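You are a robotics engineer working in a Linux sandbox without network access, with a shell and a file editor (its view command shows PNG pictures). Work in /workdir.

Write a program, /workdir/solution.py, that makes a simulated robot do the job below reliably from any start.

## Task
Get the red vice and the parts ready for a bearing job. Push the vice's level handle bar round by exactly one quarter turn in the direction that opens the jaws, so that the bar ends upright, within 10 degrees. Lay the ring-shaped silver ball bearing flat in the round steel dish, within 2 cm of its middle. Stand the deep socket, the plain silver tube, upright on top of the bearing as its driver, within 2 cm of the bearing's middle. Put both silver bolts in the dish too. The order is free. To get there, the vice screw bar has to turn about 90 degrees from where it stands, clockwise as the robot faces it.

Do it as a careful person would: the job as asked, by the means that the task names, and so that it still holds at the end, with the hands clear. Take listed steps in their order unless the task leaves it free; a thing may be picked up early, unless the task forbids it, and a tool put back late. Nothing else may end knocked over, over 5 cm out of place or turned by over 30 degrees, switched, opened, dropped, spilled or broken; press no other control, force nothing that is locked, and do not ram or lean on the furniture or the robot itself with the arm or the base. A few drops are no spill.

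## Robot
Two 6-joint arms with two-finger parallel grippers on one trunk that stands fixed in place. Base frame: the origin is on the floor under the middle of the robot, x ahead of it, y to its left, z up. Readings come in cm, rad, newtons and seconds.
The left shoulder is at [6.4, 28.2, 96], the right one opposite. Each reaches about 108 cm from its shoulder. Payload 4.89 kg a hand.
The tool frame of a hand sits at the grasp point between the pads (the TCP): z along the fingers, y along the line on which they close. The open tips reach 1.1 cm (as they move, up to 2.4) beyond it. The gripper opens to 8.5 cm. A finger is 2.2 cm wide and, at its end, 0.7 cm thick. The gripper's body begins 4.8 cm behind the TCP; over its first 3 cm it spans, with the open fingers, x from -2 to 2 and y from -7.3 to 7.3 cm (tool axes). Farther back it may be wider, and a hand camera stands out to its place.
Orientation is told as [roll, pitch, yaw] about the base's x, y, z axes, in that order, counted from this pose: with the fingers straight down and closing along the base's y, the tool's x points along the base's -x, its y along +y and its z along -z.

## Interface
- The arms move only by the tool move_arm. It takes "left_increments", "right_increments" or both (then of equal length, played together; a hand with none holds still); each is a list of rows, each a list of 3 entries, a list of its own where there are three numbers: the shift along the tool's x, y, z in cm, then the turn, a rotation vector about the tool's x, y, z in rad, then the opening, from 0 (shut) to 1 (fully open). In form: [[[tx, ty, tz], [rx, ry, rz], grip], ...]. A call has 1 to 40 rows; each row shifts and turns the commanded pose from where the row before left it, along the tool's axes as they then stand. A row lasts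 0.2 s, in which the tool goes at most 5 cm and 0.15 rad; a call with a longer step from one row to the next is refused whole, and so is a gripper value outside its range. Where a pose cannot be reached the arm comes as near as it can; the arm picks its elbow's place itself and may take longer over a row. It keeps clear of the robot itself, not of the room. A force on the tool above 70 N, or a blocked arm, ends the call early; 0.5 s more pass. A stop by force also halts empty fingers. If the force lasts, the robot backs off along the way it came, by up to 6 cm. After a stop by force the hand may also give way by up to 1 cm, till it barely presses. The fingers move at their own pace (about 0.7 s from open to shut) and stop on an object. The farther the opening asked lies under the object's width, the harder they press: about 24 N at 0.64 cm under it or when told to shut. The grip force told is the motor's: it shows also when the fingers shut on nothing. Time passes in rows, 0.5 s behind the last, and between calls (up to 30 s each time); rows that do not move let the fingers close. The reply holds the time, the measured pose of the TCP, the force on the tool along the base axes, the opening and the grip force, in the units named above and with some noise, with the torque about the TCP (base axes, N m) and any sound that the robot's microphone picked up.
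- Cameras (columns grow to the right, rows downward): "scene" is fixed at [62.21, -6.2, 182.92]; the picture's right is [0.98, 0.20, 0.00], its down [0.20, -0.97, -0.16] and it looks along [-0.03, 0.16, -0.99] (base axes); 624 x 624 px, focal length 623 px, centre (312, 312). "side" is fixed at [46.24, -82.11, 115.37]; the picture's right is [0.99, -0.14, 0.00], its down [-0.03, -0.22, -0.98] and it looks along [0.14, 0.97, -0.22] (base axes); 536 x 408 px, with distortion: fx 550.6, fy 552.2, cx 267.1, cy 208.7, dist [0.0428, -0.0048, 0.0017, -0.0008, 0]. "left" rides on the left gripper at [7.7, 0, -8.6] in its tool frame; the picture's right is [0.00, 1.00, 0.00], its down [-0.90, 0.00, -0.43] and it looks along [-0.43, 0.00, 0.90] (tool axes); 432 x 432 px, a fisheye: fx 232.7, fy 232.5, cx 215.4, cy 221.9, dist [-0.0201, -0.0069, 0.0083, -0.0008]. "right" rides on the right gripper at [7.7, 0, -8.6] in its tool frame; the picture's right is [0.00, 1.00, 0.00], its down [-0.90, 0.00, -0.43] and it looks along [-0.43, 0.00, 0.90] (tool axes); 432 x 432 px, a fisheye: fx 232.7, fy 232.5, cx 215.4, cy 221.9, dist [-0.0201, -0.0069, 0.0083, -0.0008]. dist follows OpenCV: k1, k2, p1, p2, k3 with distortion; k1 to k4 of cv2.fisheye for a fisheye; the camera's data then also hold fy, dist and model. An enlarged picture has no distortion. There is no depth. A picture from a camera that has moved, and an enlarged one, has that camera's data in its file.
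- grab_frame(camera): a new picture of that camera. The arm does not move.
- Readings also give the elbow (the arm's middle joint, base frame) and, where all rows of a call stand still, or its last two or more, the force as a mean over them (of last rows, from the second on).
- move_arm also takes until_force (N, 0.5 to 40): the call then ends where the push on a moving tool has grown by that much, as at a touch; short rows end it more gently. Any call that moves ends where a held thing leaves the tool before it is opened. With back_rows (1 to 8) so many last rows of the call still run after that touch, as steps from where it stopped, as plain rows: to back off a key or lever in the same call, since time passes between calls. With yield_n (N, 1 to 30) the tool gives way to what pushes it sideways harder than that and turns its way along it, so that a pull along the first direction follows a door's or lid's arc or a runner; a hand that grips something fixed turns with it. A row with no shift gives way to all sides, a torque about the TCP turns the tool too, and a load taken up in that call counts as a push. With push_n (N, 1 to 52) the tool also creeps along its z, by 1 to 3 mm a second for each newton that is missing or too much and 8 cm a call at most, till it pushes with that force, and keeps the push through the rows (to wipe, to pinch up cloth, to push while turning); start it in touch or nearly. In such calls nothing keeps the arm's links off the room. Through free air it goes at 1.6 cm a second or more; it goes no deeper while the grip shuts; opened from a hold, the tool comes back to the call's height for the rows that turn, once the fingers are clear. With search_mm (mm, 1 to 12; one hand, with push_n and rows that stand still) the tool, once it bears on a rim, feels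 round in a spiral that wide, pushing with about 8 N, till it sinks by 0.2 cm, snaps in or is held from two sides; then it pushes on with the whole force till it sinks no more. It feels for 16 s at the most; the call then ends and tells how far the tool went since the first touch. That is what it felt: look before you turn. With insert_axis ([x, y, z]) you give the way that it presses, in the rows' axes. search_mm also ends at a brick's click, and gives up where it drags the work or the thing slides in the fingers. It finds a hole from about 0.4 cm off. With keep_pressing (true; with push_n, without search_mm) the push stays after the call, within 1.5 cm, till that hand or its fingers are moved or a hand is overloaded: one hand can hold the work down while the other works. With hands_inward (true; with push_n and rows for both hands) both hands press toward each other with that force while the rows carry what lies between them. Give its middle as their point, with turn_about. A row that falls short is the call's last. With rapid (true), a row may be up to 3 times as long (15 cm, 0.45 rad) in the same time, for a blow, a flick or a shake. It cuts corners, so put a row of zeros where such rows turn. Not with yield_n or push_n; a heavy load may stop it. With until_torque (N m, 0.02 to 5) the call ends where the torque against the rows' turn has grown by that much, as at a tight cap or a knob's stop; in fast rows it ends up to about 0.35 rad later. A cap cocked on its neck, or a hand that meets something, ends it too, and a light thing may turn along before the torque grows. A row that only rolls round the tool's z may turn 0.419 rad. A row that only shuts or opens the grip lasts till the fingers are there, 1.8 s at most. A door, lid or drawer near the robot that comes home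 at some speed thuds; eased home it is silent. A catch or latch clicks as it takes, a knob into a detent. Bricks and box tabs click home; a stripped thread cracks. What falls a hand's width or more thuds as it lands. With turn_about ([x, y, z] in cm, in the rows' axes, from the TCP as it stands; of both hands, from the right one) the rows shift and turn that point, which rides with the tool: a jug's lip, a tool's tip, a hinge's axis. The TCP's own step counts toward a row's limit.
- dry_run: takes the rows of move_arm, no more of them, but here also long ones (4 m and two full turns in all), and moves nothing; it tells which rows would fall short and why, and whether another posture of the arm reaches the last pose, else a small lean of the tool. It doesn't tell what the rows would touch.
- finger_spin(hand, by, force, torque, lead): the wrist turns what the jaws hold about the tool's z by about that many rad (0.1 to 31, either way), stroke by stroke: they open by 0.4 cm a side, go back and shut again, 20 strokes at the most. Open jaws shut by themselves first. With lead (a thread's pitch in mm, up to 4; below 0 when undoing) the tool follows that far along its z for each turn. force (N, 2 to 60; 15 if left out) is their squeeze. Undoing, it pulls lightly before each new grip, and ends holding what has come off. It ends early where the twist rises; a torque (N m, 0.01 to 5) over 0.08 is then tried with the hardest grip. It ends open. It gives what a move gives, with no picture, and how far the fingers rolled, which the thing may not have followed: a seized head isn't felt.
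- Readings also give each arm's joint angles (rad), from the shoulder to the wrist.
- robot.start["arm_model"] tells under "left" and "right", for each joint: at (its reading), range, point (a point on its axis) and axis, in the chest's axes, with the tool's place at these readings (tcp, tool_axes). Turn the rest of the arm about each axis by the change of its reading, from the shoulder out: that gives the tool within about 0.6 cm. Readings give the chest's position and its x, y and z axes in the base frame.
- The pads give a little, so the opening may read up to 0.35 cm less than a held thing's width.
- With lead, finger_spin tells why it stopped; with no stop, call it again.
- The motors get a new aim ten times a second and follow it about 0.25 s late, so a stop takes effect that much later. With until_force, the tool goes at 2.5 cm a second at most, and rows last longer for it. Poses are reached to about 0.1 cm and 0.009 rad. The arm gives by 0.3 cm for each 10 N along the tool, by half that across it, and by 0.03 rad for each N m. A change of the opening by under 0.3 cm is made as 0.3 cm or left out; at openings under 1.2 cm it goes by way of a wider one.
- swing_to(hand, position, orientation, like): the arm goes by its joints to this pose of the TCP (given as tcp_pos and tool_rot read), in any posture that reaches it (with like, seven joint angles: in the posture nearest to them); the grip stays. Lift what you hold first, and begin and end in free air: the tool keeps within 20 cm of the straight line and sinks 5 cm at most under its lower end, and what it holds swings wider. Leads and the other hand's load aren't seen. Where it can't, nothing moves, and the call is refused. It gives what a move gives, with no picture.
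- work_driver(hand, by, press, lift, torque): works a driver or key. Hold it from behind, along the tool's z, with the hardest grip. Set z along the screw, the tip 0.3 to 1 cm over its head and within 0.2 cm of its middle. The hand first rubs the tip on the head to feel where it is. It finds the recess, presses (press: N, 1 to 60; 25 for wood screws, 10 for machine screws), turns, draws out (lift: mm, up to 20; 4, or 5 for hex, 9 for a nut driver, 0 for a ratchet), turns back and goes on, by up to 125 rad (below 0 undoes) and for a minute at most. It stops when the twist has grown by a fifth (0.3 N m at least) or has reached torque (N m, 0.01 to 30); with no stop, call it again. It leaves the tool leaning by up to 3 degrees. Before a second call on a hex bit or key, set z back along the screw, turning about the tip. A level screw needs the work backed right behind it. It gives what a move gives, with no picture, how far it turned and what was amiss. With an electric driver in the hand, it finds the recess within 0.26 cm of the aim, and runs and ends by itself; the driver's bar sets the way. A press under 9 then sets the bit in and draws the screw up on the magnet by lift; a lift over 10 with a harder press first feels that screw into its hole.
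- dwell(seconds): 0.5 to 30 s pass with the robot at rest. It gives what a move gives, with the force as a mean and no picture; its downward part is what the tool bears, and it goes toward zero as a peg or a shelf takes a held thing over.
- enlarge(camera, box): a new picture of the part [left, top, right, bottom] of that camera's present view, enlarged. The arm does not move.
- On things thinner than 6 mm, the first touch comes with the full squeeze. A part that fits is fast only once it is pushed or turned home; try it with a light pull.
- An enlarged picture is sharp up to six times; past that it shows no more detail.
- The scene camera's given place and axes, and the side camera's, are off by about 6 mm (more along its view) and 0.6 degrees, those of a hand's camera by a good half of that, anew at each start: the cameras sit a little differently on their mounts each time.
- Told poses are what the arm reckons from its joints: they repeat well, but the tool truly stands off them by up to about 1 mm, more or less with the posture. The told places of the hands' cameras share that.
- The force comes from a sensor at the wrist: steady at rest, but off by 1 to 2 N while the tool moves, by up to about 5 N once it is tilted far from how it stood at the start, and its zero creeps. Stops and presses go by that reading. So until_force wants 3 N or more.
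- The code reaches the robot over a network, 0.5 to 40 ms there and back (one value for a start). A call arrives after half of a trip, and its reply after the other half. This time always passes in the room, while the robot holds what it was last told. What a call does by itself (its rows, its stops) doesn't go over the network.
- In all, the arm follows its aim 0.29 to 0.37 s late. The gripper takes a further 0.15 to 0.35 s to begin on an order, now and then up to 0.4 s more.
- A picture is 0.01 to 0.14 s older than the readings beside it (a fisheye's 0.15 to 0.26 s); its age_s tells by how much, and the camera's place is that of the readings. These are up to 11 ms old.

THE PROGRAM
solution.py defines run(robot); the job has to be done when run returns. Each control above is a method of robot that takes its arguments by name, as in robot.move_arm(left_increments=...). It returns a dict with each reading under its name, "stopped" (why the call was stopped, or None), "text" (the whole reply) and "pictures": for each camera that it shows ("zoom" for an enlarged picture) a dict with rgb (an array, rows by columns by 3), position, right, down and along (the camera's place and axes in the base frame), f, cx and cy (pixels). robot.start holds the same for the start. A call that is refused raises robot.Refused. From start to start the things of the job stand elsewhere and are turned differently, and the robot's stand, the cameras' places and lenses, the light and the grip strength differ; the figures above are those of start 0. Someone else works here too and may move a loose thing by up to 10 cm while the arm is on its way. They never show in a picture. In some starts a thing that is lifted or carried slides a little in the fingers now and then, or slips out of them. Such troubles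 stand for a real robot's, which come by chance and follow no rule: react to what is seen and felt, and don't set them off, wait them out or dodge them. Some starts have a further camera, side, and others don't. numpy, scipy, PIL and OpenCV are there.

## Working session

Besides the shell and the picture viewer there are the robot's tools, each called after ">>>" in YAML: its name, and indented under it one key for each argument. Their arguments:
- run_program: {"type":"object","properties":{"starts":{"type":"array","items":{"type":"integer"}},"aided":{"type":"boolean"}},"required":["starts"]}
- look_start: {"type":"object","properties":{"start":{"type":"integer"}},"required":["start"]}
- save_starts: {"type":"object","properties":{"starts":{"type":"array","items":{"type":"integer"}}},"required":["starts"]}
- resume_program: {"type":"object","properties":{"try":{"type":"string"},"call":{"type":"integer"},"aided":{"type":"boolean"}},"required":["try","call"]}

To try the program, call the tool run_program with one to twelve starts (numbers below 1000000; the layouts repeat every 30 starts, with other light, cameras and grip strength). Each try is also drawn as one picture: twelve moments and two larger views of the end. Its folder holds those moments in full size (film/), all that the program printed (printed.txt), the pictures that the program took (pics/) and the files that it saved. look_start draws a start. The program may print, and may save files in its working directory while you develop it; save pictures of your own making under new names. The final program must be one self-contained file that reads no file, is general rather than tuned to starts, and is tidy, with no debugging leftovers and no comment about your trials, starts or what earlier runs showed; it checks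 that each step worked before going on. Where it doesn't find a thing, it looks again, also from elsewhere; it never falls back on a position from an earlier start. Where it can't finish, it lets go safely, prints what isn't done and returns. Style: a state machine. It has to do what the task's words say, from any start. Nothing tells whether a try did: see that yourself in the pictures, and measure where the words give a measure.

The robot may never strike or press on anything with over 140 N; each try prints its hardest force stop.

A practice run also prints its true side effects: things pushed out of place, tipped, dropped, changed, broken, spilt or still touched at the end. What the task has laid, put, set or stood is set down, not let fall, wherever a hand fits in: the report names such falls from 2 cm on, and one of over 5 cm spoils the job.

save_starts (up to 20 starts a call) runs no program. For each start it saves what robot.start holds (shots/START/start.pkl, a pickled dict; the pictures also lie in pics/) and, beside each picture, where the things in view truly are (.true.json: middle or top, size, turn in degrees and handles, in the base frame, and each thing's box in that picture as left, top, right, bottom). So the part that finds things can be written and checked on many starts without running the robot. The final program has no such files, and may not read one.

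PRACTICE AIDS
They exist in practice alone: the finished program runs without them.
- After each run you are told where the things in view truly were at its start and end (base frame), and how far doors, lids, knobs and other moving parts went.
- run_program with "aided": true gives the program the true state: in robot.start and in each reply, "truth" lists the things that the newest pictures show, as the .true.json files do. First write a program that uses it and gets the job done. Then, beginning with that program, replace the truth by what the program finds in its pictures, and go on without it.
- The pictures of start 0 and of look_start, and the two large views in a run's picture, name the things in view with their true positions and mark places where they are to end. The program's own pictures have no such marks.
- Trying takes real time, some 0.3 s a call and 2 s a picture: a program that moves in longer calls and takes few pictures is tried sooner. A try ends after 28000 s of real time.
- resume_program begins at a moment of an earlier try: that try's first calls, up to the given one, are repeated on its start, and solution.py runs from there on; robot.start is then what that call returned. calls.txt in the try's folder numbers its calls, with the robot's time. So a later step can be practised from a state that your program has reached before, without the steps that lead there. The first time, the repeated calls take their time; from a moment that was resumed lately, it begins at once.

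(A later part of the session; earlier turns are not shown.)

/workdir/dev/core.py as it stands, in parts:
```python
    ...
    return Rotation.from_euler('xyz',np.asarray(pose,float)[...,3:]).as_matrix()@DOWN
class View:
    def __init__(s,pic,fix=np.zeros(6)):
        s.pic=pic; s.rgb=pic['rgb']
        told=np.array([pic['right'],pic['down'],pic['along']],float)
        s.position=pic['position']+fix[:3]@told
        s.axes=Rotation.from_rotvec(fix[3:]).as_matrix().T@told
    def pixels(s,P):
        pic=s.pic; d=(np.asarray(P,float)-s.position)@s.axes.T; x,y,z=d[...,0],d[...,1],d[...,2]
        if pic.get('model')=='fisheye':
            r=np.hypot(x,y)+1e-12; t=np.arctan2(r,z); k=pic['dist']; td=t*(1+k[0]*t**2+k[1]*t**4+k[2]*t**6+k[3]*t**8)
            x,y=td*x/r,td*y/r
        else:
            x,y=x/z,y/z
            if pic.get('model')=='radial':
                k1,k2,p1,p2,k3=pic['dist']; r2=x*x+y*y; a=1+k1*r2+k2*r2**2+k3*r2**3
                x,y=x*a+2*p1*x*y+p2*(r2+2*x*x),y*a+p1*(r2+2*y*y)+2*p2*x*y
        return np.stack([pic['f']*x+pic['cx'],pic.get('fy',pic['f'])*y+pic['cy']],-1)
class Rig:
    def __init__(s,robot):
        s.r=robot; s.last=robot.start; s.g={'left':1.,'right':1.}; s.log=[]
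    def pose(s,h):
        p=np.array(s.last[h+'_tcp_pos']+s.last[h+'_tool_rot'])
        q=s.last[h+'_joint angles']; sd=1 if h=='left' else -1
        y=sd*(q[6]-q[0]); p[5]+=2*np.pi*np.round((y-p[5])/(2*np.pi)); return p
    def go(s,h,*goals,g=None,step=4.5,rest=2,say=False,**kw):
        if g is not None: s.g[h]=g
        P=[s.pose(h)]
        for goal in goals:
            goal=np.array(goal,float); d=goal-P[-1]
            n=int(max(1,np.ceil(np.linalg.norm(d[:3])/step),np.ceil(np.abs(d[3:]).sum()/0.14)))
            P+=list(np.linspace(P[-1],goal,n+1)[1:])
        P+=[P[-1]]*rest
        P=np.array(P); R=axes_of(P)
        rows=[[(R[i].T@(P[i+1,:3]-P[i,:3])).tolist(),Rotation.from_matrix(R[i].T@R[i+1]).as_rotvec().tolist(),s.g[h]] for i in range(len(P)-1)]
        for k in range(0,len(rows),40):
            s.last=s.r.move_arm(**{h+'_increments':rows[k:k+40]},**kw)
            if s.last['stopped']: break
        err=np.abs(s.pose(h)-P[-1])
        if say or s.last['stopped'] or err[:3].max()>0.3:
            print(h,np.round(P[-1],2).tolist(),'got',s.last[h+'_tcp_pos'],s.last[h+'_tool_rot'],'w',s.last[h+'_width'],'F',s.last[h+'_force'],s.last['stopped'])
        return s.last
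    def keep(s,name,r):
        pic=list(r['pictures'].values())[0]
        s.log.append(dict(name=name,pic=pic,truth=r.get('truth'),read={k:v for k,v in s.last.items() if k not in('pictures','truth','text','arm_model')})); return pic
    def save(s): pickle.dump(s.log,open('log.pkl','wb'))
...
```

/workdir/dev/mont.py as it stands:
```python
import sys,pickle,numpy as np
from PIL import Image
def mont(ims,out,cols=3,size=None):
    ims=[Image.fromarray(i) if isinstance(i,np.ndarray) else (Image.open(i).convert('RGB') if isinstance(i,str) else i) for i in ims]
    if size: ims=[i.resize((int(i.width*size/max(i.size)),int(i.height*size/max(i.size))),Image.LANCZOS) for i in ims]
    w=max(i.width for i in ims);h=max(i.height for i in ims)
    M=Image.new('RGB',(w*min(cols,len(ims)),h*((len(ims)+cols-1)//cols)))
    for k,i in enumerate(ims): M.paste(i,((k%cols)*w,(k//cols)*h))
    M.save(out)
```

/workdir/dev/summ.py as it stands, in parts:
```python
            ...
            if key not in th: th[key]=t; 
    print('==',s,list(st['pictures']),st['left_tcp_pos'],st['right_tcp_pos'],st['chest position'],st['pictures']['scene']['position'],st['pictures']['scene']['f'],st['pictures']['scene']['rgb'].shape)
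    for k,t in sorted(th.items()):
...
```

```bash
mkdir -p /workdir/src && cd /workdir/src && cat > 00_head.py <<'E'
"""Get the vice and the parts ready for a bearing job.

A state machine (class Job) calibrates the cameras on the bench's grain, pushes the vice's bar
round and then moves one part at a time, looking at the whole bench again after each, until the
pictures show the job done.

Units are cm, rad and N. A pose is [x, y, z, roll, pitch, yaw] of a TCP in the base frame.
"""
from dataclasses import dataclass, replace
from itertools import product

import cv2
import numpy as np
from scipy import ndimage
from scipy.optimize import least_squares
from scipy.spatial.transform import Rotation

# Sizes of the things of the job.
BEARING_RADIUS, BEARING_HEIGHT = 2.0, 1.2
SOCKET_RADIUS, SOCKET_LENGTH = 1.25, 6.0
BOLT_LENGTH, SHANK_RADIUS, HEAD_RADIUS, HEAD_LENGTH, BOLT_AXIS_HEIGHT = 5.8, 0.5, 0.98, 0.7, 0.85
DISH_RADIUS, DISH_HEIGHT, DISH_FLOOR_RADIUS, DISH_FLOOR_HEIGHT = 7.5, 4.2, 5.9, 0.5
BAR_HALF_LENGTH, BAR_RADIUS, BAR_HEIGHT = 8.0, 0.45, 4.6
# The vice as blocks from the middle of its bar: (from, to) along the screw, half width, top above the bench.
VICE_BLOCKS = [(6.5, 19.3, 7.6, 1.6), (15.0, 17.6, 7.3, 2.4), (10.0, 19.8, 4.1, 7.4), (4.4, 10.0, 7.4, 11.7),
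               (1.7, 12.5, 4.1, 11.7), (-1.4, 1.7, 1.4, 13.0)]

FULL_OPENING = 8.5
UP = np.array([0.0, 0.0, 1.0])


# ---------------------------------------------------------------------------------------------
# Geometry

def axes_of(poses):
    """The tool's x, y and z axes (columns) at one pose or many."""
    angles = np.asarray(poses, float)[..., 3:]
    return Rotation.from_euler("xyz", angles).as_matrix() @ np.diag([-1.0, 1.0, -1.0])


def level(heading):
    """The level unit vector(s) with this heading."""
    return np.stack([np.cos(heading), np.sin(heading), np.zeros_like(heading, float)], -1)


def heading_of(vector):
    return np.arctan2(vector[..., 1], vector[..., 0])


def wrapped(angle):
    return (angle + np.pi) % (2 * np.pi) - np.pi


def apart(a, b):
    """Distance in the plane of the bench."""
    return np.linalg.norm(np.asarray(a)[..., :2] - np.asarray(b)[..., :2], axis=-1)


def moved(pose, shift):
    return np.asarray(pose, float) + np.r_[shift, 0, 0, 0]


def combinations(*choices):
    """Every combination of the choices, as one array for each."""
    return np.array(list(product(*choices)), float).T
E
cat > 30_world.py <<'E'


# ---------------------------------------------------------------------------------------------
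# What stands on the bench

def corner_distance(*excess):
    """Signed distance to a solid, from how far a point is outside it along each of its axes."""
    outside = np.sqrt(sum(np.maximum(e, 0) ** 2 for e in excess))
    return outside + np.minimum(np.maximum.reduce(excess), 0)


@dataclass(eq=False)
class Part:
    """A loose part. Its axis points up if it stands, and to the head if it is a bolt."""
    kind: str
    centre: np.ndarray
    axis: np.ndarray
    score: float = 1.0

    @property
    def lying(self):
        return abs(self.axis[2]) < 0.5

    @property
    def width(self):
        return 2 * {"bearing": BEARING_RADIUS, "socket": SOCKET_RADIUS, "bolt": SHANK_RADIUS}[self.kind]

    @property
    def rest_height(self):
        """Height of its middle above what it rests on."""
        if self.kind == "socket":
            return SOCKET_RADIUS if self.lying else SOCKET_LENGTH / 2
        return BEARING_HEIGHT / 2 if self.kind == "bearing" else BOLT_AXIS_HEIGHT

    def cylinders(self):
        """Its shape: (middle along the axis, half length, radius) of each cylinder."""
        if self.kind == "bolt":
            return [(0, BOLT_LENGTH / 2, SHANK_RADIUS), ((BOLT_LENGTH - HEAD_LENGTH) / 2, HEAD_LENGTH / 2, HEAD_RADIUS)]
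        return [(0, (BEARING_HEIGHT if self.kind == "bearing" else SOCKET_LENGTH) / 2, self.width / 2)]

    def distance(self, points):
        offset = points - self.centre
        along = offset @ self.axis
        across = np.sqrt(np.maximum((offset ** 2).sum(-1) - along ** 2, 0))
        return np.minimum.reduce([corner_distance(abs(along - middle) - half, across - radius)
                                  for middle, half, radius in self.cylinders()])

    def surface(self):
        """Points spread over its surface."""
        first, second = np.linalg.svd(self.axis[None])[2][1:]
        points = []
        for middle, half, radius in self.cylinders():
            along, turn = combinations(np.linspace(middle - half, middle + half, 2 + int(half)),
                                       np.linspace(0, 2 * np.pi, 4 + int(6 * radius), endpoint=False))
            points.append(np.outer(along, self.axis)
                          + radius * (np.outer(np.cos(turn), first) + np.outer(np.sin(turn), second)))
        return self.centre + np.concatenate(points)


@dataclass(eq=False)
class Vice:
    hub: np.ndarray  # the middle of the bar
    heading: float  # of the screw, away from the robot

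    def local(self, points):
        """Coordinates along the screw and to the left of it, and the height above the bench."""
        offset = points - self.hub
        return offset @ level(self.heading), offset @ level(self.heading + np.pi / 2), offset[..., 2] + BAR_HEIGHT

    def distance(self, points):
        along, left, height = self.local(points)
        return np.minimum.reduce([
            corner_distance(abs(along - (near + far) / 2) - (far - near) / 2, abs(left) - half, height - top)
            for near, far, half, top in VICE_BLOCKS])

    def bar_point(self, angle, left, up=0.0):
        """A point that turns with the bar: left and up from the hub while the bar is level."""
        across = left * np.cos(angle) - up * np.sin(angle)
        height = left * np.sin(angle) + up * np.cos(angle)
        return self.hub + np.multiply.outer(across, level(self.heading + np.pi / 2)) + np.multiply.outer(height, UP)


@dataclass(eq=False)
class Clutter:
    """Distances to everything else that stands tall on the bench, on a 1 cm grid."""
    corner: np.ndarray
    distances: np.ndarray

    def distance(self, points):
        cells = np.moveaxis(points - self.corner, -1, 0)
        return ndimage.map_coordinates(self.distances, cells, order=1, mode="nearest")


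class World:
    """What is known of the bench and the things on it."""

    def __init__(self, bench, outline):
        self.bench = bench  # height of its top
        self.outline = outline  # polygon within which it is known to be
        self.vice = self.clutter = None
        self.dish = None  # the middle of its foot
        self.parts = []

    def of_kind(self, kind):
        return [part for part in self.parts if part.kind == kind]

    def in_dish(self, point):
        return self.dish is not None and apart(point, self.dish) < DISH_FLOOR_RADIUS

    def ground(self, point):
        """Height of the surface that a part at this point rests on."""
        return self.bench + DISH_FLOOR_HEIGHT * self.in_dish(point)

    def inside_edge(self, point):
        return cv2.pointPolygonTest(self.outline, (float(point[0]), float(point[1])), True)

    def dish_distance(self, points):
        radius, height = apart(points, self.dish), points[..., 2] - self.bench
        slope = np.arctan2(DISH_RADIUS - 0.2 - DISH_FLOOR_RADIUS, DISH_HEIGHT - DISH_FLOOR_HEIGHT)
        inner = (DISH_FLOOR_RADIUS - radius) * np.cos(slope) + (height - DISH_FLOOR_HEIGHT) * np.sin(slope)
        return np.maximum(inner, corner_distance(radius - DISH_RADIUS, height - DISH_HEIGHT))

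    def distance(self, points, ignore=()):
        """Distance to the nearest thing on the bench. Each counts as solid down to the bench."""
        gaps = np.full(points.shape[:-1], 50.0)
        for thing in [self.vice, self.clutter] + self.parts:
            if thing is not None and thing not in ignore:
                gaps = np.minimum(gaps, thing.distance(points))
        return gaps if self.dish is None else np.minimum(gaps, self.dish_distance(points))


# ---------------------------------------------------------------------------------------------
# The gripper and the arms

def tip_reach(opening):
    """How far the fingertips stand beyond the TCP."""
    return np.sqrt(5.75 ** 2 - (opening / 2 - 0.55) ** 2) - 3.3


def tip_drop(axes, opening):
    """How far the lowest corner of the fingertips hangs under the point midway between them."""
    return 1.1 * abs(axes[..., 2, 0]) + (opening / 2 + 0.7) * abs(axes[..., 2, 1])


def gripper_shape(opening):
    """Balls [x, y, z, radius] in the tool frame that cover the gripper; on the fingers they are points."""
    half, tip = opening / 2, tip_reach(opening)
    knuckle, elbow = (half + 3.2, tip - 4.1, 1.4), (6.7, -6.0 - 0.3 * opening, 1.4)
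    outlines = [  # corners (y, z, half width in x), spacing, points across, radius
        ([(half, tip, 1.1), (half + 0.7, tip, 1.1), (half + 1.25, tip - 0.75, 1.1), knuckle], 0.5, 5, 0.0),
        ([(half, tip - 0.9, 1.1), (half, tip - 3.5, 1.1)], 1.0, 2, 0.0),
        ([(half + 0.6, tip - 4.0, 1.5), (1.3, -7.4, 1.5)], 1.2, 2, 0.6),
        ([knuckle, elbow], 1.0, 3, 0.2)]
    balls = []
    for corners, spacing, across, radius in outlines:
        for a, b in zip(corners, corners[1:]):
            for y, z, x in np.linspace(a, b, 2 + int(np.linalg.norm(np.subtract(a, b)) / spacing)):
                balls += [(share * x, side * y, z, radius) for share in np.linspace(-1, 1, across) for side in (-1, 1)]
    balls += [(x, y, -5.4, 0.8) for x in (-1.2, 1.2) for y in (-1.5, 0, 1.5)]  # palm
    balls += [(3.2 * np.cos(a), 3.2 * np.sin(a), -9.9, 1.0) for a in np.arange(12) * np.pi / 6]  # body
    balls += [(0, 0, z, 4.5) for z in (-13, -16, -19)]
    balls += [(-4.5, y, z, 1.2) for y in (-1.7, 0, 1.7) for z in (-8.3, -10.5)]  # connector box
    balls += [(8.2, 0, -9.6, 2.4), (5.3, 0, -11.4, 1.3)]  # camera
    return np.unique(np.round(balls, 3), axis=0)


class Link:
    """The robot and its latest readings."""

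    def __init__(self, robot):
        self.robot, self.reading = robot, robot.start

    def move(self, **arguments):
        self.reading = self.robot.move_arm(**arguments)
        return self.reading["stopped"]


class Arm:
    UPPER, FORE, OFFSET, WRIST, HAND = 42.5, 39.2, 13.3, 10.0, 24.2  # link lengths
    STRETCH = 81.0  # farthest from shoulder to wrist with the elbow still a little bent

    def __init__(self, link, name):
        self.link, self.name, self.side = link, name, 1 if name == "left" else -1
        start = link.robot.start
        self.base = np.add(start["chest position"], start["arm_model"][name]["point"][0])
        self.park = np.r_[self.base + [44, 0, 18], 0, 0, 0]
        self.grip = 1.0

    @property
    def width(self):
        return self.link.reading[self.name + "_width"]

    @property
    def force(self):
        return np.array(self.link.reading[self.name + "_force"])

    @property
    def pose(self):
        """The measured pose, its yaw counted through the turn of the last joint."""
        reading = self.link.reading
        pose = np.r_[reading[self.name + "_tcp_pos"], reading[self.name + "_tool_rot"]]
        joints = reading[self.name + "_joint angles"]
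        yaw = self.side * (joints[6] - joints[0])
        pose[5] = yaw + wrapped(pose[5] - yaw)
        return pose

    def unwound(self, poses):
        """The poses with each yaw counted within half a turn of the arm's own heading."""
        poses = np.array(poses, float)
        ahead = heading_of(poses[..., :3] - self.base) + 0.15 * self.side
        poses[..., 5] = ahead + wrapped(poses[..., 5] - ahead)
        return poses

    def posture(self, poses):
        """For each pose: whether the arm reaches it, and balls that cover its links there."""
        axes = axes_of(poses)
        tool = axes[:, :, 2]
        outer = poses[:, :3] - self.HAND * tool
        heading = heading_of(outer - self.base) + self.side * np.arcsin(
            np.minimum(self.OFFSET / apart(outer, self.base), 1))
        ahead, normal = level(heading), level(heading + np.pi / 2)
        link = np.cross(tool, normal)
        link /= np.linalg.norm(link, axis=1, keepdims=True)
        inner = outer - self.WRIST * link
        end = inner + self.side * self.OFFSET * normal
        out, up = ((end - self.base) * ahead).sum(1), end[:, 2] - self.base[2]
        stretch = np.hypot(out, up)
        rise = np.arctan2(up, out) + np.arccos(np.clip(
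            (stretch ** 2 + self.UPPER ** 2 - self.FORE ** 2) / (2 * stretch * self.UPPER), -1, 1))
        elbow = self.base + self.UPPER * (np.cos(rise)[:, None] * ahead + np.sin(rise)[:, None] * UP)
        twist = np.arctan2((link * axes[:, :, 1]).sum(1), -(link * axes[:, :, 0]).sum(1))
        reached = ((stretch < self.STRETCH) & (stretch > 25) & (abs(twist) < 2.8) & (abs(poses[:, 5] - heading) < 2.9)
                   & (self.side * outer[:, 1] > -24))
        balls = [outer, outer + 4 * tool, (outer + inner) / 2, inner, inner - 2.5 * link, (inner + end) / 2,
                 end + 2.5 * self.side * normal] + [end + share * (elbow - end) for share in np.arange(0, 0.7, 0.1)]
        return reached, np.stack(balls, 1)

    def clearance(self, world, poses, opening, load=None, ignore=()):
        """Least gap between the things on the bench and the arm, its gripper and the load (points in
        the tool frame) at each pose; minus infinity where the arm doesn't reach."""
        reached, links = self.posture(poses)
        result = np.full(len(poses), -np.inf)
        shape = gripper_shape(opening)
        if load is not None:
            shape = np.r_[shape, np.c_[load, np.zeros(len(load))]]
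        radii = np.r_[shape[:, 3], np.full(links.shape[1], 5.0)]
        for batch in np.array_split(np.flatnonzero(reached), 1 + reached.sum() // 200):
            if len(batch):
                hand = poses[batch, None, :3] + shape[:, :3] @ axes_of(poses[batch]).transpose(0, 2, 1)
                points = np.concatenate([hand, links[batch]], 1)
                gaps = world.distance(points, ignore)
                gaps = np.where(radii > 0, np.minimum(gaps, points[..., 2] - world.bench), gaps)
                result[batch] = (gaps - radii).min(1)
        return result

    def path(self, goals, step):
        """Poses from the present one through the goals, a row apart."""
        poses = [self.pose]
        for goal in goals:
            change = goal - poses[-1]
            count = max(1.0, np.linalg.norm(change[:3]) / step, abs(change[3:]).sum() / 0.13)
            poses += list(np.linspace(poses[-1], goal, int(np.ceil(count)) + 1)[1:])
        return np.array(poses)

    def move(self, *goals, step=4.0, touch=None):
        """Go through the goals and come to rest. With touch (N), stop where the tool meets that force.
        Returns why the move stopped early, or None."""
        poses = self.path(goals, step)
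        axes = axes_of(poses)
        rows = [[(axes[i].T @ (poses[i + 1, :3] - poses[i, :3])).tolist(),
                 Rotation.from_matrix(axes[i].T @ axes[i + 1]).as_rotvec().tolist(), self.grip]
                for i in range(len(poses) - 1)]
        rows += [[[0, 0, 0], [0, 0, 0], self.grip]] * 2
        options = {"until_force": touch} if touch else {}
        for first in range(0, len(rows), 40):
            stopped = self.link.move(**{self.name + "_increments": rows[first:first + 40]}, **options)
            if stopped:
                return stopped
        return None

    def open_to(self, opening):
        self.grip = min(1.0, opening / FULL_OPENING)
        self.link.move(**{self.name + "_increments": [[[0, 0, 0], [0, 0, 0], self.grip]] * 4})
E
cat > 40_plan.py <<'E'


# ---------------------------------------------------------------------------------------------
# Planning grasps, set-downs and the ways between them

TIP_GAP = 0.2  # left under the fingertips where they take a low part
SOCKET_GRIP_HEIGHT = 3.2  # of the fingertips above the foot of a standing socket
RELEASE_PLAY = 0.8  # by how much the fingers open to let go
HOVER = 7.0  # the hand looks from this far above a grasp or a set-down


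def crowding(clearance):
    """The cost of a small clearance."""
    return np.where(clearance > 0.05, 1 / np.clip(clearance, 0.05, 2.0) - 0.5, np.inf)


@dataclass(eq=False)
class Hold:
    """A part in the fingers."""
    part: Part  # in the tool frame
    roll: float  # of the tool when the part is to be set down
    pitch: float

    @classmethod
    def taken(cls, part, pose, stand_up=False):
        axes = axes_of(pose)
        held = replace(part, centre=(part.centre - pose[:3]) @ axes, axis=part.axis @ axes)
        return cls(held, pose[3], pose[4] - stand_up * np.sign(pose[4]) * np.pi / 2)

    def part_at(self, pose):
        axes = axes_of(pose)
        return replace(self.part, centre=pose[:3] + axes @ self.part.centre, axis=axes @ self.part.axis)

    def poses(self, places, yaws, rolls=None):
        """The poses that rest the part on these places, or the fingertips if they would get there first."""
        poses = np.zeros((len(yaws), 6))
        poses[:, 3], poses[:, 4], poses[:, 5] = self.roll if rolls is None else rolls, self.pitch, yaws
        axes = axes_of(poses)
        poses[:, :3] = places + self.part_at(poses[0]).rest_height * UP - axes @ self.part.centre
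        width = self.part.width
        tips = poses[:, 2] + axes[:, 2, 2] * tip_reach(width) - tip_drop(axes, width + RELEASE_PLAY)
        poses[:, 2] += np.maximum(places[:, 2] - tips, 0)
        return poses

    def yaw_for(self, heading):
        """The yaw of the tool at which a lying part has this heading."""
        return heading - heading_of(self.part_at(np.array([0, 0, 0, self.roll, self.pitch, 0])).axis)


@dataclass(eq=False)
class Move:
    """One part taken by one arm to the dish, or to a free place on the bench."""
    arm: Arm
    part: Part
    grasp: np.ndarray
    opening: float
    hold: Hold
    to_dish: bool
    place: np.ndarray
    cost: float


class Planner:
    def __init__(self, world, arms):
        self.world, self.arms = world, arms

    def dish_arm(self):
        return min(self.arms, key=lambda arm: apart(arm.base, self.world.dish))

    def costs(self, arm, poses, opening, load=None, ignore=()):
        """The cost of working at each pose, coming straight down from above it."""
        cost = np.full(len(poses), np.inf)
        above = arm.posture(poses + [0, 0, HOVER, 0, 0, 0])[0]
        if above.any():
            cost[above] = crowding(arm.clearance(self.world, poses[above], opening, load, ignore))
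        return cost + 0.05 * wrapped(poses[:, 5] - heading_of(poses[:, :3] - arm.base)) ** 2

    def grasps(self, arm, part, stand_up):
        """Ways to take a part, as (cost, pose, opening), the cheapest for each lean of the tool."""
        pitches = np.radians([-45, -40, -35, 45, 50, 55] if stand_up else np.arange(-35, 31, 5))
        if part.lying:
            roll, pitch, yaw, along = combinations(np.radians([0] if stand_up else [-12, -8, -4, 0, 4, 8, 12]), pitches,
                                                   heading_of(part.axis) + np.array([0, np.pi]), [0, -0.7, -1.4])
        else:
            roll, pitch, yaw, along = combinations([0], pitches, np.arange(24) * np.pi / 12, [0])
        effort = 8 * pitch ** 2 * (not stand_up) + 60 * roll ** 2 + abs(along)
        poses = np.c_[np.zeros((len(yaw), 3)), roll, pitch, yaw]
        axes = axes_of(poses)
        tool = axes[:, :, 2]
        if stand_up:
            points = part.centre - 0.9 * level(heading_of(tool))
        else:
            points = part.centre + np.outer(along + 0.4 * (part.kind == "bolt"), part.axis)
        foot = part.centre[2] - part.rest_height
        best = {}
        for play, risk in ((1.7, 0), (0.9, 1.5)):
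            opening = part.width + play
            if part.kind == "socket" and not part.lying:
                points[:, 2] = foot + SOCKET_GRIP_HEIGHT + 1.3
                tips = foot + SOCKET_GRIP_HEIGHT
            else:
                tips = foot + TIP_GAP + tip_drop(axes, opening)
            poses[:, :3] = points + tool * ((tips - points[:, 2]) / tool[:, 2] - tip_reach(part.width))[:, None]
            poses = arm.unwound(poses)
            costs = self.costs(arm, poses, opening, ignore=[part]) + effort + risk
            for cost, pose in zip(costs, poses.copy()):
                lean = (pose[3], pose[4], part.lying and level(pose[5]) @ part.axis > 0)
                if cost < best.get(lean, [np.inf])[0]:
                    best[lean] = (cost, pose, opening)
        return sorted(best.values(), key=lambda grasp: grasp[0])

    def bolt_places(self, hold):
        """Beside the middle of the dish and across the arm, which leaves the bearing and its fingers room."""
        dish = self.world.dish + DISH_FLOOR_HEIGHT * UP
        lane = heading_of(dish - self.dish_arm().base) + np.pi / 2
        skew, flip, out, along, roll, lift = combinations(
            [-0.25, 0, 0.25], [0, np.pi], [-4.0, -3.6, -3.3, -3.0, -2.8, 2.8, 3.0, 3.3, 3.6, 4.0], [-0.8, 0, 0.8],
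            np.radians([-24, -18, -12, -6, 0, 6, 12, 18, 24]), [0, 0.6])
        places = dish + level(lane + skew + np.pi / 2) * out[:, None] + level(lane + skew) * along[:, None]
        poses = hold.poses(places, hold.yaw_for(lane + skew + flip), roll)
        poses[:, 2] += lift
        room = abs(out) - SHANK_RADIUS - BEARING_RADIUS
        return poses, 0.6 * crowding(room) + 4 * abs(skew) + 6 * (roll - hold.roll) ** 2 + 8 * lift

    def bearing_places(self, hold):
        """In the middle of the dish, or a little off it if that gives the fingers room."""
        yaw, off, towards = combinations(np.arange(24) * np.pi / 12, [0, 0.4, 0.8], np.arange(8) * np.pi / 4)
        keep = (off > 0) | (towards == 0)
        places = self.world.dish + DISH_FLOOR_HEIGHT * UP + level(towards[keep]) * off[keep, None]
        return hold.poses(places, yaw[keep]), 3 * off[keep]

    def socket_places(self, hold):
        yaws = np.arange(24) * np.pi / 12
        top = self.world.of_kind("bearing")[0].centre + BEARING_HEIGHT / 2 * UP
        return hold.poses(np.tile(top, (len(yaws), 1)), yaws), 0

    def free_places(self, arms, count, near, ignore=()):
        """Open places on the bench that these arms reach with ease, and their costs, the cheapest first."""
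        world = self.world
        low, high = world.outline.min(0), world.outline.max(0)
        places = combinations(np.arange(low[0], high[0], 2), np.arange(low[1], high[1], 2), [world.bench]).T
        inside = np.array([world.inside_edge(place) for place in places])
        room = np.minimum(world.distance(places + UP, ignore), inside)
        if world.dish is not None:
            room = np.minimum(room, apart(places, world.dish) - DISH_RADIUS)
        costs = 0.8 * np.maximum(9 - room, 0) + 0.03 * apart(places, near)
        for arm in arms:
            costs += 0.4 * np.maximum(apart(places, arm.base) - 86, 0) + np.maximum(-18 - arm.side * places[:, 1], 0)
        order = [i for i in np.argsort(costs) if room[i] > 4][:count]
        return places[order], costs[order]

    def bench_places(self, arm, hold, near, ignore):
        """Where the arm nearest to the dish can take the part on, a lying one pointing along that arm."""
        places, costs = self.free_places({arm, self.dish_arm()}, 25, near, ignore)
        if not len(places):
            return np.zeros((0, 6)), 0
        index, turn = combinations(range(len(places)), np.arange(12) * np.pi / 6)
        places, costs = places[index.astype(int)], costs[index.astype(int)]
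        yaws = turn
        if hold.part_at(np.array([0, 0, 0, hold.roll, hold.pitch, 0])).lying:
            yaws = hold.yaw_for(heading_of(places - self.dish_arm().base) + turn)
            costs = costs + 2 * np.sin(turn) ** 2
        return hold.poses(places, yaws), costs

    def set_down(self, arm, hold, to_dish, near, ignore=()):
        """The cheapest pose in which to set the held part down, and its cost."""
        ignore = list(ignore)
        if not to_dish:
            poses, effort = self.bench_places(arm, hold, near, ignore)
        elif hold.part.kind == "socket":
            poses, effort = self.socket_places(hold)
            ignore += self.world.of_kind("bearing")
        else:
            poses, effort = self.bolt_places(hold) if hold.part.kind == "bolt" else self.bearing_places(hold)
        if not len(poses):
            return None, np.inf
        poses = arm.unwound(poses)
        costs = self.costs(arm, poses, hold.part.width + RELEASE_PLAY, hold.part.surface(), ignore) + effort
        costs += 0.1 * abs(poses[:, 5] - near[5])
        return poses[np.argmin(costs)], costs.min()

    def best_move(self, arm, part, to_dish, stand_up=False, limit=np.inf):
        """The cheapest move of this kind, if it costs less than the limit."""
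        best = None
        for cost, grasp, opening in self.grasps(arm, part, stand_up)[:30]:
            if cost + 0.5 >= limit:
                break
            hold = Hold.taken(part, grasp, stand_up)
            place, more = self.set_down(arm, hold, to_dish, grasp, [part])
            if cost + more < limit:
                limit = cost + more
                best = Move(arm, part, grasp, opening, hold, to_dish, place, limit)
        return best

    def plan(self, part, to_dish):
        """The best next move for a part: to the dish if it may and can go there, else onto the bench."""
        options = [(arm, False, False, 30) for arm in self.arms if not to_dish or arm is not self.dish_arm()]
        if part.kind == "socket" and part.lying:
            options = [(arm, False, stand_up, 0 if stand_up else 30) for stand_up in (True, False) for arm in self.arms]
        elif to_dish:
            options = ([(arm, True, False, 0) for arm in sorted(self.arms, key=lambda a: a is not self.dish_arm())]
                       + [(arm, False, False, 25 if arm is self.dish_arm() else 4) for arm in self.arms])
        best, limit = None, np.inf
        for arm, direct, stand_up, extra in options:
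            move = self.best_move(arm, part, direct, stand_up, limit - extra)
            if move:
                best, limit = move, move.cost + extra
        return best

    def route(self, arm, goal, opening, load=None, margin=2.5):
        """Poses that lead up from where the arm is, over everything on the way, and down to the goal."""
        start = arm.pose
        middle = (start + goal) / 2
        inward = level(heading_of(arm.base - middle[:3]))
        detours = [0 * inward] + [12 * level(heading_of(inward) + turn) for turn in np.arange(4) * np.pi / 2]
        best, least = None, np.inf
        for height in np.arange(min(start[2], goal[2]), self.world.bench + 40, 1.5):
            ends = np.array([start, goal])
            ends[:, 2] = np.maximum(ends[:, 2], height)
            for detour in detours:
                via = moved(ends.mean(0), detour)
                cost = height + 0.3 * np.linalg.norm(detour)
                if cost >= least:
                    continue
                way = np.r_[np.linspace(ends[0], via, 16), np.linspace(via, ends[1], 16)]
                gaps = arm.clearance(self.world, way, opening, load)
                cost += 30 * max(margin - gaps.min(), 0)
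                if cost < least:
                    best, least = [ends[0], via, ends[1], goal], cost
            if height > least:
                break
        return best
E
cat > ../dev/aided_job.py <<'E'


import pickle, time
def T(x): return np.round(x,2).tolist()
class AJob:
    def __init__(s,robot):
        s.robot=robot; s.link=Link(robot); s.arms=[Arm(s.link,'left'),Arm(s.link,'right')]; s.log=[]
        tr=robot.start['truth']; vy=[t for t in tr if t['name']=='vice screw bar'][0]['centre'][1]
        s.w=World(80.0,np.float32([[61,vy-39],[110,vy-39],[110,50],[61,50]])); s.w.vice=Vice(np.array([54.8,vy,84.6]),0.0)
        g=np.stack(np.meshgrid(np.arange(50,126.),np.arange(-45,71.),np.arange(80,125.),indexing='ij'),-1); x,y,z=g[...,0],g[...,1]-vy,g[...,2]
        occ=((x>=99)&(y<=-3.5)&(y>=-39.5)&(z<=89))|((x>=59)&(x<=67)&(y>=10)&(y<=25)&(z<=93))|((x>=67)&(x<=99)&((np.hypot(y-38,np.maximum(z-92.5,0))<=np.where(abs(x-83)>10,10.5,6.5))))|((abs(x-83)<8)&(abs(y-38)<11)&(z<86))
        s.w.clutter=Clutter(g[0,0,0],ndimage.distance_transform_edt(~occ))
        s.pl=Planner(s.w,s.arms)
    def keep(s,name,r):
        s.log.append(dict(name=name,pic=list(r['pictures'].values())[0],truth=r.get('truth'),read={k:v for k,v in s.link.reading.items() if k not in('pictures','truth','text','arm_model')}))
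        return r.get('truth')
    def zoom(s,cam,P,rad,name):
        pic=dict(s.robot.start['pictures'][cam])
        if cam in('left','right'):
            p0=np.array(s.robot.start[cam+'_tcp_pos']+s.robot.start[cam+'_tool_rot']); p1=s.arms[cam=='right'].pose; M=axes_of(p1)@axes_of(p0).T
            pic['position']=p1[:3]+M@(pic['position']-p0[:3])
            for k in('right','down','along'): pic[k]=M@pic[k]
        v=View(pic); a=np.linspace(0,2*np.pi,16); uv=v.pixels(np.array(P)+rad*np.c_[np.cos(a),np.sin(a),0*a])
        H,W=v.rgb.shape[:2]; lo=np.clip(uv.min(0),0,[W,H]); hi=np.clip(uv.max(0),0,[W,H])
        if min(hi-lo)<8: return []
        return s.keep(name,s.robot.enlarge(camera=cam,box=[int(lo[0]),int(lo[1]),int(hi[0]),int(hi[1])]))
    def parts(s,tr):
        out=[]
        for t in tr:
            k={'bolt':'bolt','deep socket':'socket','ball bearing race':'bearing'}.get(t['name'])
            if t['name']=='steel parts dish': s.w.dish=np.r_[t['centre'][:2],80.]
            if k:
                ax=level(np.radians(t['yaw'])) if k=='bolt' or (k=='socket' and 45<t['tilt']<135) else UP
                out.append(Part(k,np.array(t['centre']),ax))
        return out
    def show(s,tag,tr): print('  ',tag,[(t['name'][-7:],t['centre'],t['yaw'],t['tilt'],t['foot_top_z']) for t in tr if t['name'] in('bolt','deep socket','ball bearing race','steel parts dish')])
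    def go(s,arm,goal,opening,load=None,margin=2.5,step=4.):
        r=s.pl.route(arm,goal,opening,load,margin)
        st=arm.move(*r,step=step); s.say(arm,'go via z %.1f'%r[1][2],goal,st); return st
    def say(s,arm,tag,goal,st): print('  ',arm.name,tag,T(goal),'err',T(arm.pose-goal),'w',arm.width,'F',T(arm.force),st or '')
    def run(s):
        L,R=s.arms; w=s.w
        for a in s.arms:
            p=a.pose; p[2]=114; a.move(p,a.park)
        for a in s.arms:
            for k,p in enumerate([[68,a.side*14,112,0,0,0],[74,a.side*10,110,0,-0.3,-a.side*1.3],[70,a.side*12,110,0,0,a.side*1.5]]):
                a.move(np.array(p,float)); s.keep(f'cal_{a.name}{k}',s.robot.grab_frame(camera=a.name))
            a.move(a.park)
        for k,(x,y) in enumerate([(70,-20),(70,4),(70,28),(94,-20),(94,4),(94,28)]): s.zoom('scene',[x,y,81],15,f'tile{k}')
        # bar
        a=L; a.open_to(0); v=w.vice; pitch=-np.radians(65)
        def pp(angle,back=0,off=0):
            pose=np.r_[0,0,0,0,pitch,v.heading]; z=axes_of(pose)[:,2]
            pose[:3]=v.bar_point(angle,-6.0,1.65+off)+z*(1.4-2.4-back); return pose
        hi=pp(0,8,2); look=np.r_[v.hub+[-10,0,9],0,-0.9,0]
        a.move(moved(look,[0,0,10]),look); s.keep('bar0',s.robot.grab_frame(camera=a.name))
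        st=a.move(hi,pp(0,0,1.5)); s.say(a,'bar',pp(0,0,1.5),st)
        for k in range(6):
            ang=np.radians(np.linspace(15*k,15*k+15,3)[1:]); st=a.move(*[pp(x) for x in ang],step=0.5,touch=35); s.say(a,'push',pp(ang[-1]),st)
            print([ (t['name'],t['now'],t['centre']) for t in s.keep('push',s.robot.grab_frame(camera='scene')) if 'vice' in t['name']]) if k in(0,2,5) else 0
        a.move(pp(np.pi/2,0,1),pp(np.pi/2,8,1),look); s.keep('bar1',s.robot.grab_frame(camera=a.name))
        a.move(moved(look,[0,0,10]),a.park)
        for n in range(12):
            tr=s.keep('scene',s.robot.grab_frame(camera='scene')); w.parts=s.parts(tr); s.show('survey',tr)
            s.zoom('scene',w.dish+[0,0,2],10,'scene_dish')
            for p in w.parts:
                if p.kind=='socket' and p.lying: s.zoom('scene',p.centre,15,'scene_lying')
            b=w.of_kind('bearing')[0]; so=w.of_kind('socket')[0]
            todo=[p for p in w.of_kind('bolt') if not w.in_dish(p.centre)]+([b] if apart(b.centre,w.dish)>1.5 else [])
            if not todo and (so.lying or apart(so.centre,b.centre)>1): todo=[so]
            if not todo: print('DONE'); break
            t0=time.process_time(); m=s.pl.plan(todo[0],True); a=m.arm
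            print('move',m.part.kind,a.name,'dish' if m.to_dish else 'bench',T(m.grasp),m.opening,T(m.place),'cost %.1f'%m.cost,'t %.1f'%(time.process_time()-t0))
            a.open_to(m.opening); s.go(a,moved(m.grasp,[0,0,HOVER]),m.opening)
            tr=s.zoom(a.name,m.part.centre,6,'hover_'+m.part.kind)
            if not any(p.kind==m.part.kind and apart(p.centre,m.part.centre)<0.3 for p in s.parts(tr)):
                s.show('MOVED',tr); s.go(a,a.park,m.opening); continue
            st=a.move(m.grasp,step=0.5,touch=6); s.say(a,'down',m.grasp,st)
            a.open_to(0); s.say(a,'shut',m.grasp,None); print('   finger force',s.link.reading[a.name+'_finger_force'])
            w.parts.remove(m.part); load=m.hold.part.surface()
            st=a.move(moved(m.grasp,[0,0,3]),step=1); s.say(a,'lift',moved(m.grasp,[0,0,3]),st)
            if not st and a.width>0.4: st=s.go(a,moved(m.place,[0,0,HOVER if m.to_dish else 3]),m.part.width,load,1.5,3.)
            if st or a.width<0.4:
                s.show('LOST',s.keep('lost',s.robot.grab_frame(camera=a.name))); a.open_to(4); s.go(a,a.park,4); continue
            held=m.hold.part_at(a.pose); print('   expect',T(held.centre))
            s.show('inhand',s.zoom(a.name,held.centre,4,'held_'+m.part.kind))
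            if m.to_dish:
                d0=w.dish; tr=s.keep('over_dish',s.robot.grab_frame(camera=a.name)); s.parts(tr); s.zoom(a.name,w.dish+[0,0,2],9,'over_dishz')
                if apart(d0,w.dish)>0.3:
                    print('DISH MOVED'); w.parts=[p for p in s.parts(tr) if apart(p.centre,held.centre)>1.5 or abs(p.centre[2]-held.centre[2])>2]
                    m.place,c=s.pl.set_down(a,m.hold,True,a.pose); s.go(a,moved(m.place,[0,0,HOVER]),m.part.width,load,1.5,3.)
            st=a.move(moved(m.place,[0,0,1.0]),step=0.5,touch=5)
            if not st: st=a.move(moved(m.place,[0,0,-0.8]),step=0.1,touch=4)
            s.say(a,'set',m.place,st)
            a.open_to(m.part.width+RELEASE_PLAY); s.say(a,'open',m.place,None)
            st=a.move(moved(m.place,[0,0,HOVER+3]),step=1.5)
            w.parts.append(m.hold.part_at(m.place))
            if m.to_dish: s.zoom(a.name,w.dish+[0,0,2],9,'after_dishz')
            s.go(a,a.park,m.part.width+RELEASE_PLAY)
def run(robot):
    j=AJob(robot)
    try: j.run()
    finally: pickle.dump(j.log,open('log.pkl','wb'))
E
cd ..; sed -i "s/pic\['f'\]\*x+pic\['cx'\],pic.get('fy',pic\['f'\])\*y+pic\['cy'\]\]/pic['f']*x+pic['cx']-.5,pic.get('fy',pic['f'])*y+pic['cy']-.5]/" dev/core.py
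python3 - <<'E'
c=open('dev/core.py').read(); v=c[c.index('class View'):c.index('class Rig')]
open('dev/view_tmp.py','w').write('\n\n'+v)
E
cat src/00_head.py dev/view_tmp.py src/30_world.py src/40_plan.py dev/aided_job.py > solution.py
cat > dev/t3.py <<'E'
import sys,json; sys.path.insert(0,'.')
from solution import *
class Rb: pass
for st in map(int,sys.argv[1:]):
    r=Rb(); r.start=pickle.load(open(f'shots/{st}/start.pkl','rb')); tr={}
    for c in r.start['pictures']:
        for t in json.load(open(f'shots/{st}/pics/000_{c}.true.json'))['things']: tr[t['name'],tuple(t['centre'])]=t
    r.start['truth']=list(tr.values()); j=AJob(r); w=j.w; w.parts=j.parts(r.start['truth']); t0=time.time(); out=[]
    for part in w.of_kind('bolt')+w.of_kind('bearing')+w.of_kind('socket'):
        for k in range(3):
            m=j.pl.plan(part,True)
            if m is None: out.append(part.kind+' NONE'); break
            w.parts.remove(part); part=m.hold.part_at(m.place); w.parts.append(part)
            out.append('%s %s%s %s>%s c%.1f'%(part.kind[:3],m.arm.name[0],'D' if m.to_dish else 'b',np.degrees(m.grasp[3:5]).round().astype(int).tolist(),int(np.degrees(m.place[3]).round()),m.cost)+(' r%.1f'%apart(part.centre,w.dish) if m.to_dish else ''))
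            if m.to_dish: break
    print(st,'%.0fs'%(time.time()-t0),' | '.join(out),flush=True)
E
python3 dev/t3.py 0 6 15 19 2 5
```

```text
0 18s bol rD [0, -10]>-12 c1.8 r3.3 | bol lD [0, -15]>-12 c2.3 r3.4 | bea lD [0, 0]>0 c1.0 r0.0 | soc lD [0, 0]>0 c0.2 r0.0
6 18s bol rb [0, 0]>0 c0.9 | bol lD [0, 5]>-12 c1.6 r3.3 | bol lD [0, -25]>-12 c3.9 r3.3 | bea lD [0, 0]>0 c1.6 r0.0 | soc lD [0, -15]>0 c0.8 r0.0
15 21s bol lD [-4, -15]>-24 c2.6 r3.6 | bol rb [4, -25]>4 c4.5 | bol rb [0, 0]>0 c1.5 | bol rb [0, 0]>0 c1.5 | bea lD [0, -15]>0 c1.4 r0.0 | soc lD [0, 20]>0 c1.6 r0.0
19 8s bol lD [-4, -5]>-12 c2.1 r3.3 | bol lD [0, -10]>-12 c2.0 r3.4 | bea lD [0, -15]>0 c1.8 r0.0 | soc lD [0, 0]>0 c0.2 r0.0
2 16s bol rb [0, 0]>0 c0.6 | bol lD [0, 5]>-12 c1.6 r3.3 | bol rb [0, 0]>0 c0.9 | bol lD [0, -5]>12 c1.6 r3.3 | bea lD [0, 0]>0 c0.7 r0.0 | soc lD [0, 0]>0 c0.2 r0.0
5 28s bol rD [0, 5]>12 c1.8 r3.3 | bol rD [0, 5]>12 c1.6 r3.3 | bea rD [0, 0]>0 c0.7 r0.0 | soc rD [0, 0]>0 c0.1 r0.0
```

>>> run_program:
  starts: [0]
  aided: true

```text
start 0: the program crashed; ended at 127 s after 66 calls; force stops 0; side effects: none; picture: runs/006_start0/film.png
truly, at the start (base frame, cm): vice screw bar middle [55.0, 12.0, 84.6], turned to 0.0 degrees (shut 0.0, open 200.0); ball bearing race middle [68.1, -7.2, 80.6], turned 40.0 degrees; steel parts dish middle [83.2, 12.7, 82.1], turned 3.0 degrees; deep socket middle [67.8, -16.7, 83.0], turned -99.0 degrees; bolt middle [83.9, -11.2, 80.9], turned 125.0 degrees; bolt middle [90.3, -2.1, 80.9], turned 108.0 degrees; bench grinder plug middle [64.9, 29.5, 88.5], turned 90.0 degrees; vice jaw middle [62.5, 12.0, 87.0], slid to 0.0 (shut 0.0, open 8.0); bench grinder cord middle [71.3, 33.9, 81.2]; bench grinder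 wheels middle [83.0, 50.0, 92.5], turned to 0.0 degrees (shut 0.0, open 180.0)
truly, at the end (base frame, cm): vice screw bar middle [54.8, 12.0, 84.6], turned to 91.0 degrees (shut 0.0, open 200.0); ball bearing race middle [68.1, -7.2, 80.6], turned 40.0 degrees; steel parts dish middle [83.2, 12.7, 82.1], turned 3.0 degrees; deep socket middle [67.8, -16.7, 83.0], turned -99.0 degrees; bolt middle [86.5, 11.4, 82.3], turned 66.0 degrees; bolt middle [90.3, -2.1, 80.9], turned 108.0 degrees; vice jaw middle [62.3, 12.0, 87.0], slid to 0.15 (shut 0.0, open 8.0); shop scale tare button middle [109.0, 4.8, 86.4], slid to -0.0 (shut 0.0, open 0.2); bench grinder plug middle [64.9, 29.5, 88.5], turned 90.0 degrees; bench grinder cord middle [71.3, 33.9, 81.2]; shop scale middle [115.0, -9.5, 101.0], turned 180.0 degrees; bench grinder wheels middle [83.0, 50.0, 92.5], turned to 0.0 degrees (shut 0.0, open 180.0); pine block middle [121.0, 27.0, 81.7], turned -164.0 degrees; wire brush middle [119.0, 41.5, 82.0], turned -172.0 degrees
truly, parts that move: vice screw bar turns from 0 (shut) to 200 (open) degrees: 0 at the start, 0 to 91 on the way, 91 at the end; vice jaw slides from 0 (shut) to 80 (open) mm: 0 at the start, 0 to 1.5 on the way, 1.5 at the end; bench grinder wheels turns from 0 (shut) to 180 (open) degrees: 0 at the start, 0 to 0 on the way, 0 at the end; shop scale tare button slides from 0 (shut) to 2 (open) mm: -0 at the start, -0 to -0 on the way, -0 at the end
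 0.19, 0.0, 0.0, 0.0] w 4.01 F [0.2, 0.4, 0.7] 
   survey [('ng race', [68.1, -7.2, 80.6], 40.0, 0, [80.0, 81.2]), ('ts dish', [83.2, 12.7, 82.1], 3.0, 0, [80.0, 84.2]), (' socket', [67.8, -16.7, 83.0], -99.0, 0, [80.0, 86.0]), ('bolt', [89.6, -18.2, 80.9], 125.0, 0, [80.0, 81.7]), ('bolt', [90.3, -2.1, 80.9], 108.0, 0, [80.0, 81.7])]
move bolt right dish [89.57, -18.15, 82.85, 0.0, -0.17, 2.18] 2.7 [85.94, 11.73, 83.38, -0.21, -0.17, 1.21] cost 1.9 t 6.9
   right go via z 102.0 [89.57, -18.15, 89.85, 0.0, -0.17, 2.18] err [0.07, -0.16, -0.06, -0.0, 0.0, -0.0] w 2.68 F [-1.1, 0.2, 0.5] 
   right down [89.57, -18.15, 82.85, 0.0, -0.17, 2.18] err [-0.08, 0.01, 0.05, -0.0, 0.0, 0.0] w 2.68 F [-0.9, 0.2, 0.8] 
   right shut [89.57, -18.15, 82.85, 0.0, -0.17, 2.18] err [-0.07, 0.01, 0.09, 0.0, -0.0, 0.0] w 0.97 F [-0.6, 0.9, 1.2] 
   finger force 23.4
   right lift [89.57, -18.15, 85.85, 0.0, -0.17, 2.18] err [0.0, 0.01, -0.05, -0.0, 0.0, 0.0] w 0.97 F [-0.8, 1.0, -0.6] 
   right go via z 88.1 [85.94, 11.73, 90.38, -0.21, -0.17, 1.21] err [0.06, -0.01, 0.13, 0.0, -0.01, -0.0] w 0.97 F [1.5, -0.3, -0.3] 
   expect [86.35, 11.53, 88.6]
   inhand [('ng race', [68.1, -7.2, 80.6], 40.0, 0, [80.0, 81.2]), ('ts dish', [83.2, 12.7, 82.1], 3.0, 0, [80.0, 84.2]), (' socket', [67.8, -16.7, 83.0], -99.0, 0, [80.0, 86.0]), ('bolt', [86.4, 11.5, 88.4], 65.0, 11, [87.4, 89.5]), ('bolt', [90.3, -2.1, 80.9], 108.0, 0, [80.0, 81.7])]
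   right set [85.94, 11.73, 83.38, -0.21, -0.17, 1.21] err [0.03, 0.03, 0.98, -0.0, 0.0, -0.0] w 0.97 F [1.7, 0.8, 1.4] stopped in row 5 (right hand): the force on the tool changed by as much as was asked; the commanded pose now lies on the row's line, as far along as the tool got
   right open [85.94, 11.73, 83.38, -0.21, -0.17, 1.21] err [0.04, 0.03, 0.98, -0.0, 0.0, -0.0] w 1.84 F [1.1, 0.7, 0.2] 
Traceback (most recent call last):
  File "solution.py", line 701, in run
    try: j.run()
         ~~~~~^^
  File "solution.py", line 698, in run
    s.go(a,a.park,m.part.width+RELEASE_PLAY)
    ~~~~^^^^^^^^^^^^^^^^^^^^^^^^^^^^^^^^^^^^
  File "solution.py", line 638, in go
    st=arm.move(*r,step=step); s.say(arm,'go via z %.1f'%r[1][2],goal,st); return st
TypeError: <run_path>.Arm.move() argument after * must be an iterable, not NoneType
```

```bash
cd /workdir; cut -c1-220 runs/006_start0/printed.txt | head -22
cat > dev/show.py <<'E'
import sys; sys.path.insert(0,'dev')
from mont import *
d=sys.argv[1]; keys=sys.argv[2].split(','); cols=int(sys.argv[3]); size=int(sys.argv[4])
ims=[];names=[]
for dd in d.split(','):
    for i,l in enumerate(pickle.load(open(f'runs/{dd}/log.pkl','rb'))):
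        if any(k==l['name'] or k==str(i) or (k.endswith('*') and l['name'].startswith(k[:-1])) for k in keys): ims.append(l['pic']['rgb']); names.append((i,l['name']))
print(names); mont(ims,'dev/a.png',cols,size)
E
python3 dev/show.py 006_start0 'bar*,held*,over*,after*' 3 400
```

```text
   left bar [53.89, 6.0, 88.17, 0.0, -1.13, 0.0] err [-0.04, 0.02, 0.04, 0.01, -0.01, -0.01] w 0.0 F [1.5, 1.6, -0.9] 
   left push [53.89, 5.78, 85.06, 0.0, -1.13, 0.0] err [0.05, -0.04, 0.03, -0.01, -0.0, 0.0] w 0.0 F [1.6, 0.5, 1.1] 
[('vice screw bar', 15.9, [55.0, 12.0, 84.6]), ('vice jaw', 0.03, [62.4, 12.0, 87.0])]
   left push [53.89, 5.98, 83.45, 0.0, -1.13, 0.0] err [0.01, -0.02, 0.01, 0.0, 0.01, -0.0] w 0.0 F [2.3, 1.1, 1.1] 
   left push [53.89, 6.59, 81.95, 0.0, -1.13, 0.0] err [0.01, 0.01, 0.03, 0.01, -0.01, -0.0] w 0.0 F [3.1, -0.2, 0.8] 
[('vice screw bar', 47.5, [54.9, 12.0, 84.6]), ('vice jaw', 0.08, [62.4, 12.0, 87.0])]
   left push [53.89, 7.57, 80.65, 0.0, -1.13, 0.0] err [-0.04, 0.04, -0.09, 0.0, 0.0, -0.0] w 0.0 F [1.7, 1.2, 0.6] 
   left push [53.89, 8.85, 79.65, 0.0, -1.13, 0.0] err [0.06, 0.02, 0.03, -0.02, 0.0, 0.02] w 0.0 F [1.8, -0.2, 0.4] 
   left push [53.89, 10.35, 79.02, 0.0, -1.13, 0.0] err [-0.03, -0.06, -0.02, 0.0, 0.0, -0.0] w 0.0 F [0.9, -0.3, -0.6] 
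[('vice screw bar', 91.0, [54.8, 12.0, 84.6]), ('vice jaw', 0.15, [62.3, 12.0, 87.0])]
   survey [('ng race', [68.1, -7.2, 80.6], 40.0, 0, [80.0, 81.2]), ('ts dish', [83.2, 12.7, 82.1], 3.0, 0, [80.0, 84.2]), (' socket', [67.8, -16.7, 83.0], -99.0, 0, [80.0, 86.0]), ('bolt', [83.9, -11.2, 80.9], 125.0, 0, 
move bolt right dish [83.87, -11.15, 82.85, 0.0, -0.17, 2.18] 2.7 [85.94, 11.73, 83.38, -0.21, -0.17, 1.21] cost 1.8 t 8.8
   right go via z 102.0 [83.87, -11.15, 89.85, 0.0, -0.17, 2.18] err [0.06, -0.24, -0.16, 0.0, 0.01, -0.01] w 2.68 F [-1.3, 0.1, 1.0] 
   right down [83.87, -11.15, 82.85, 0.0, -0.17, 2.18] err [0.09, -0.05, 0.07, 0.0, -0.0, 0.0] w 2.68 F [-1.0, 1.1, 1.0] 
   right shut [83.87, -11.15, 82.85, 0.0, -0.17, 2.18] err [0.09, -0.04, 0.08, 0.0, -0.0, 0.0] w 0.0 F [-0.9, 0.8, 1.0] 
   finger force 19.8
   right lift [83.87, -11.15, 85.85, 0.0, -0.17, 2.18] err [-0.03, 0.04, -0.05, 0.0, -0.0, 0.0] w 0.0 F [-0.5, 0.9, 0.1] 
   LOST [('ng race', [68.1, -7.2, 80.6], 40.0, 0, [80.0, 81.2]), ('ts dish', [83.2, 12.7, 82.1], 3.0, 0, [80.0, 84.2]), (' socket', [67.8, -16.7, 83.0], -99.0, 0, [80.0, 86.0]), ('bolt', [89.6, -18.2, 80.9], 125.0, 0, [8
   right go via z 99.9 [50.01, -41.99, 114.0, 0.0, 0.0, 0.0] err [0.18, -0.05, 0.19, 0.0, 0.0, 0.0] w 4.01 F [0.2, 0.4, 0.7] 
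   survey [('ng race', [68.1, -7.2, 80.6], 40.0, 0, [80.0, 81.2]), ('ts dish', [83.2, 12.7, 82.1], 3.0, 0, [80.0, 84.2]), (' socket', [67.8, -16.7, 83.0], -99.0, 0, [80.0, 86.0]), ('bolt', [89.6, -18.2, 80.9], 125.0, 0, 
move bolt right dish [89.57, -18.15, 82.85, 0.0, -0.17, 2.18] 2.7 [85.94, 11.73, 83.38, -0.21, -0.17, 1.21] cost 1.9 t 6.9
   right go via z 102.0 [89.57, -18.15, 89.85, 0.0, -0.17, 2.18] err [0.07, -0.16, -0.06, -0.0, 0.0, -0.0] w 2.68 F [-1.1, 0.2, 0.5] 
[(12, 'bar0'), (16, 'bar1'), (24, 'held_bolt'), (25, 'over_dish'), (26, 'over_dishz'), (27, 'after_dishz')]
```

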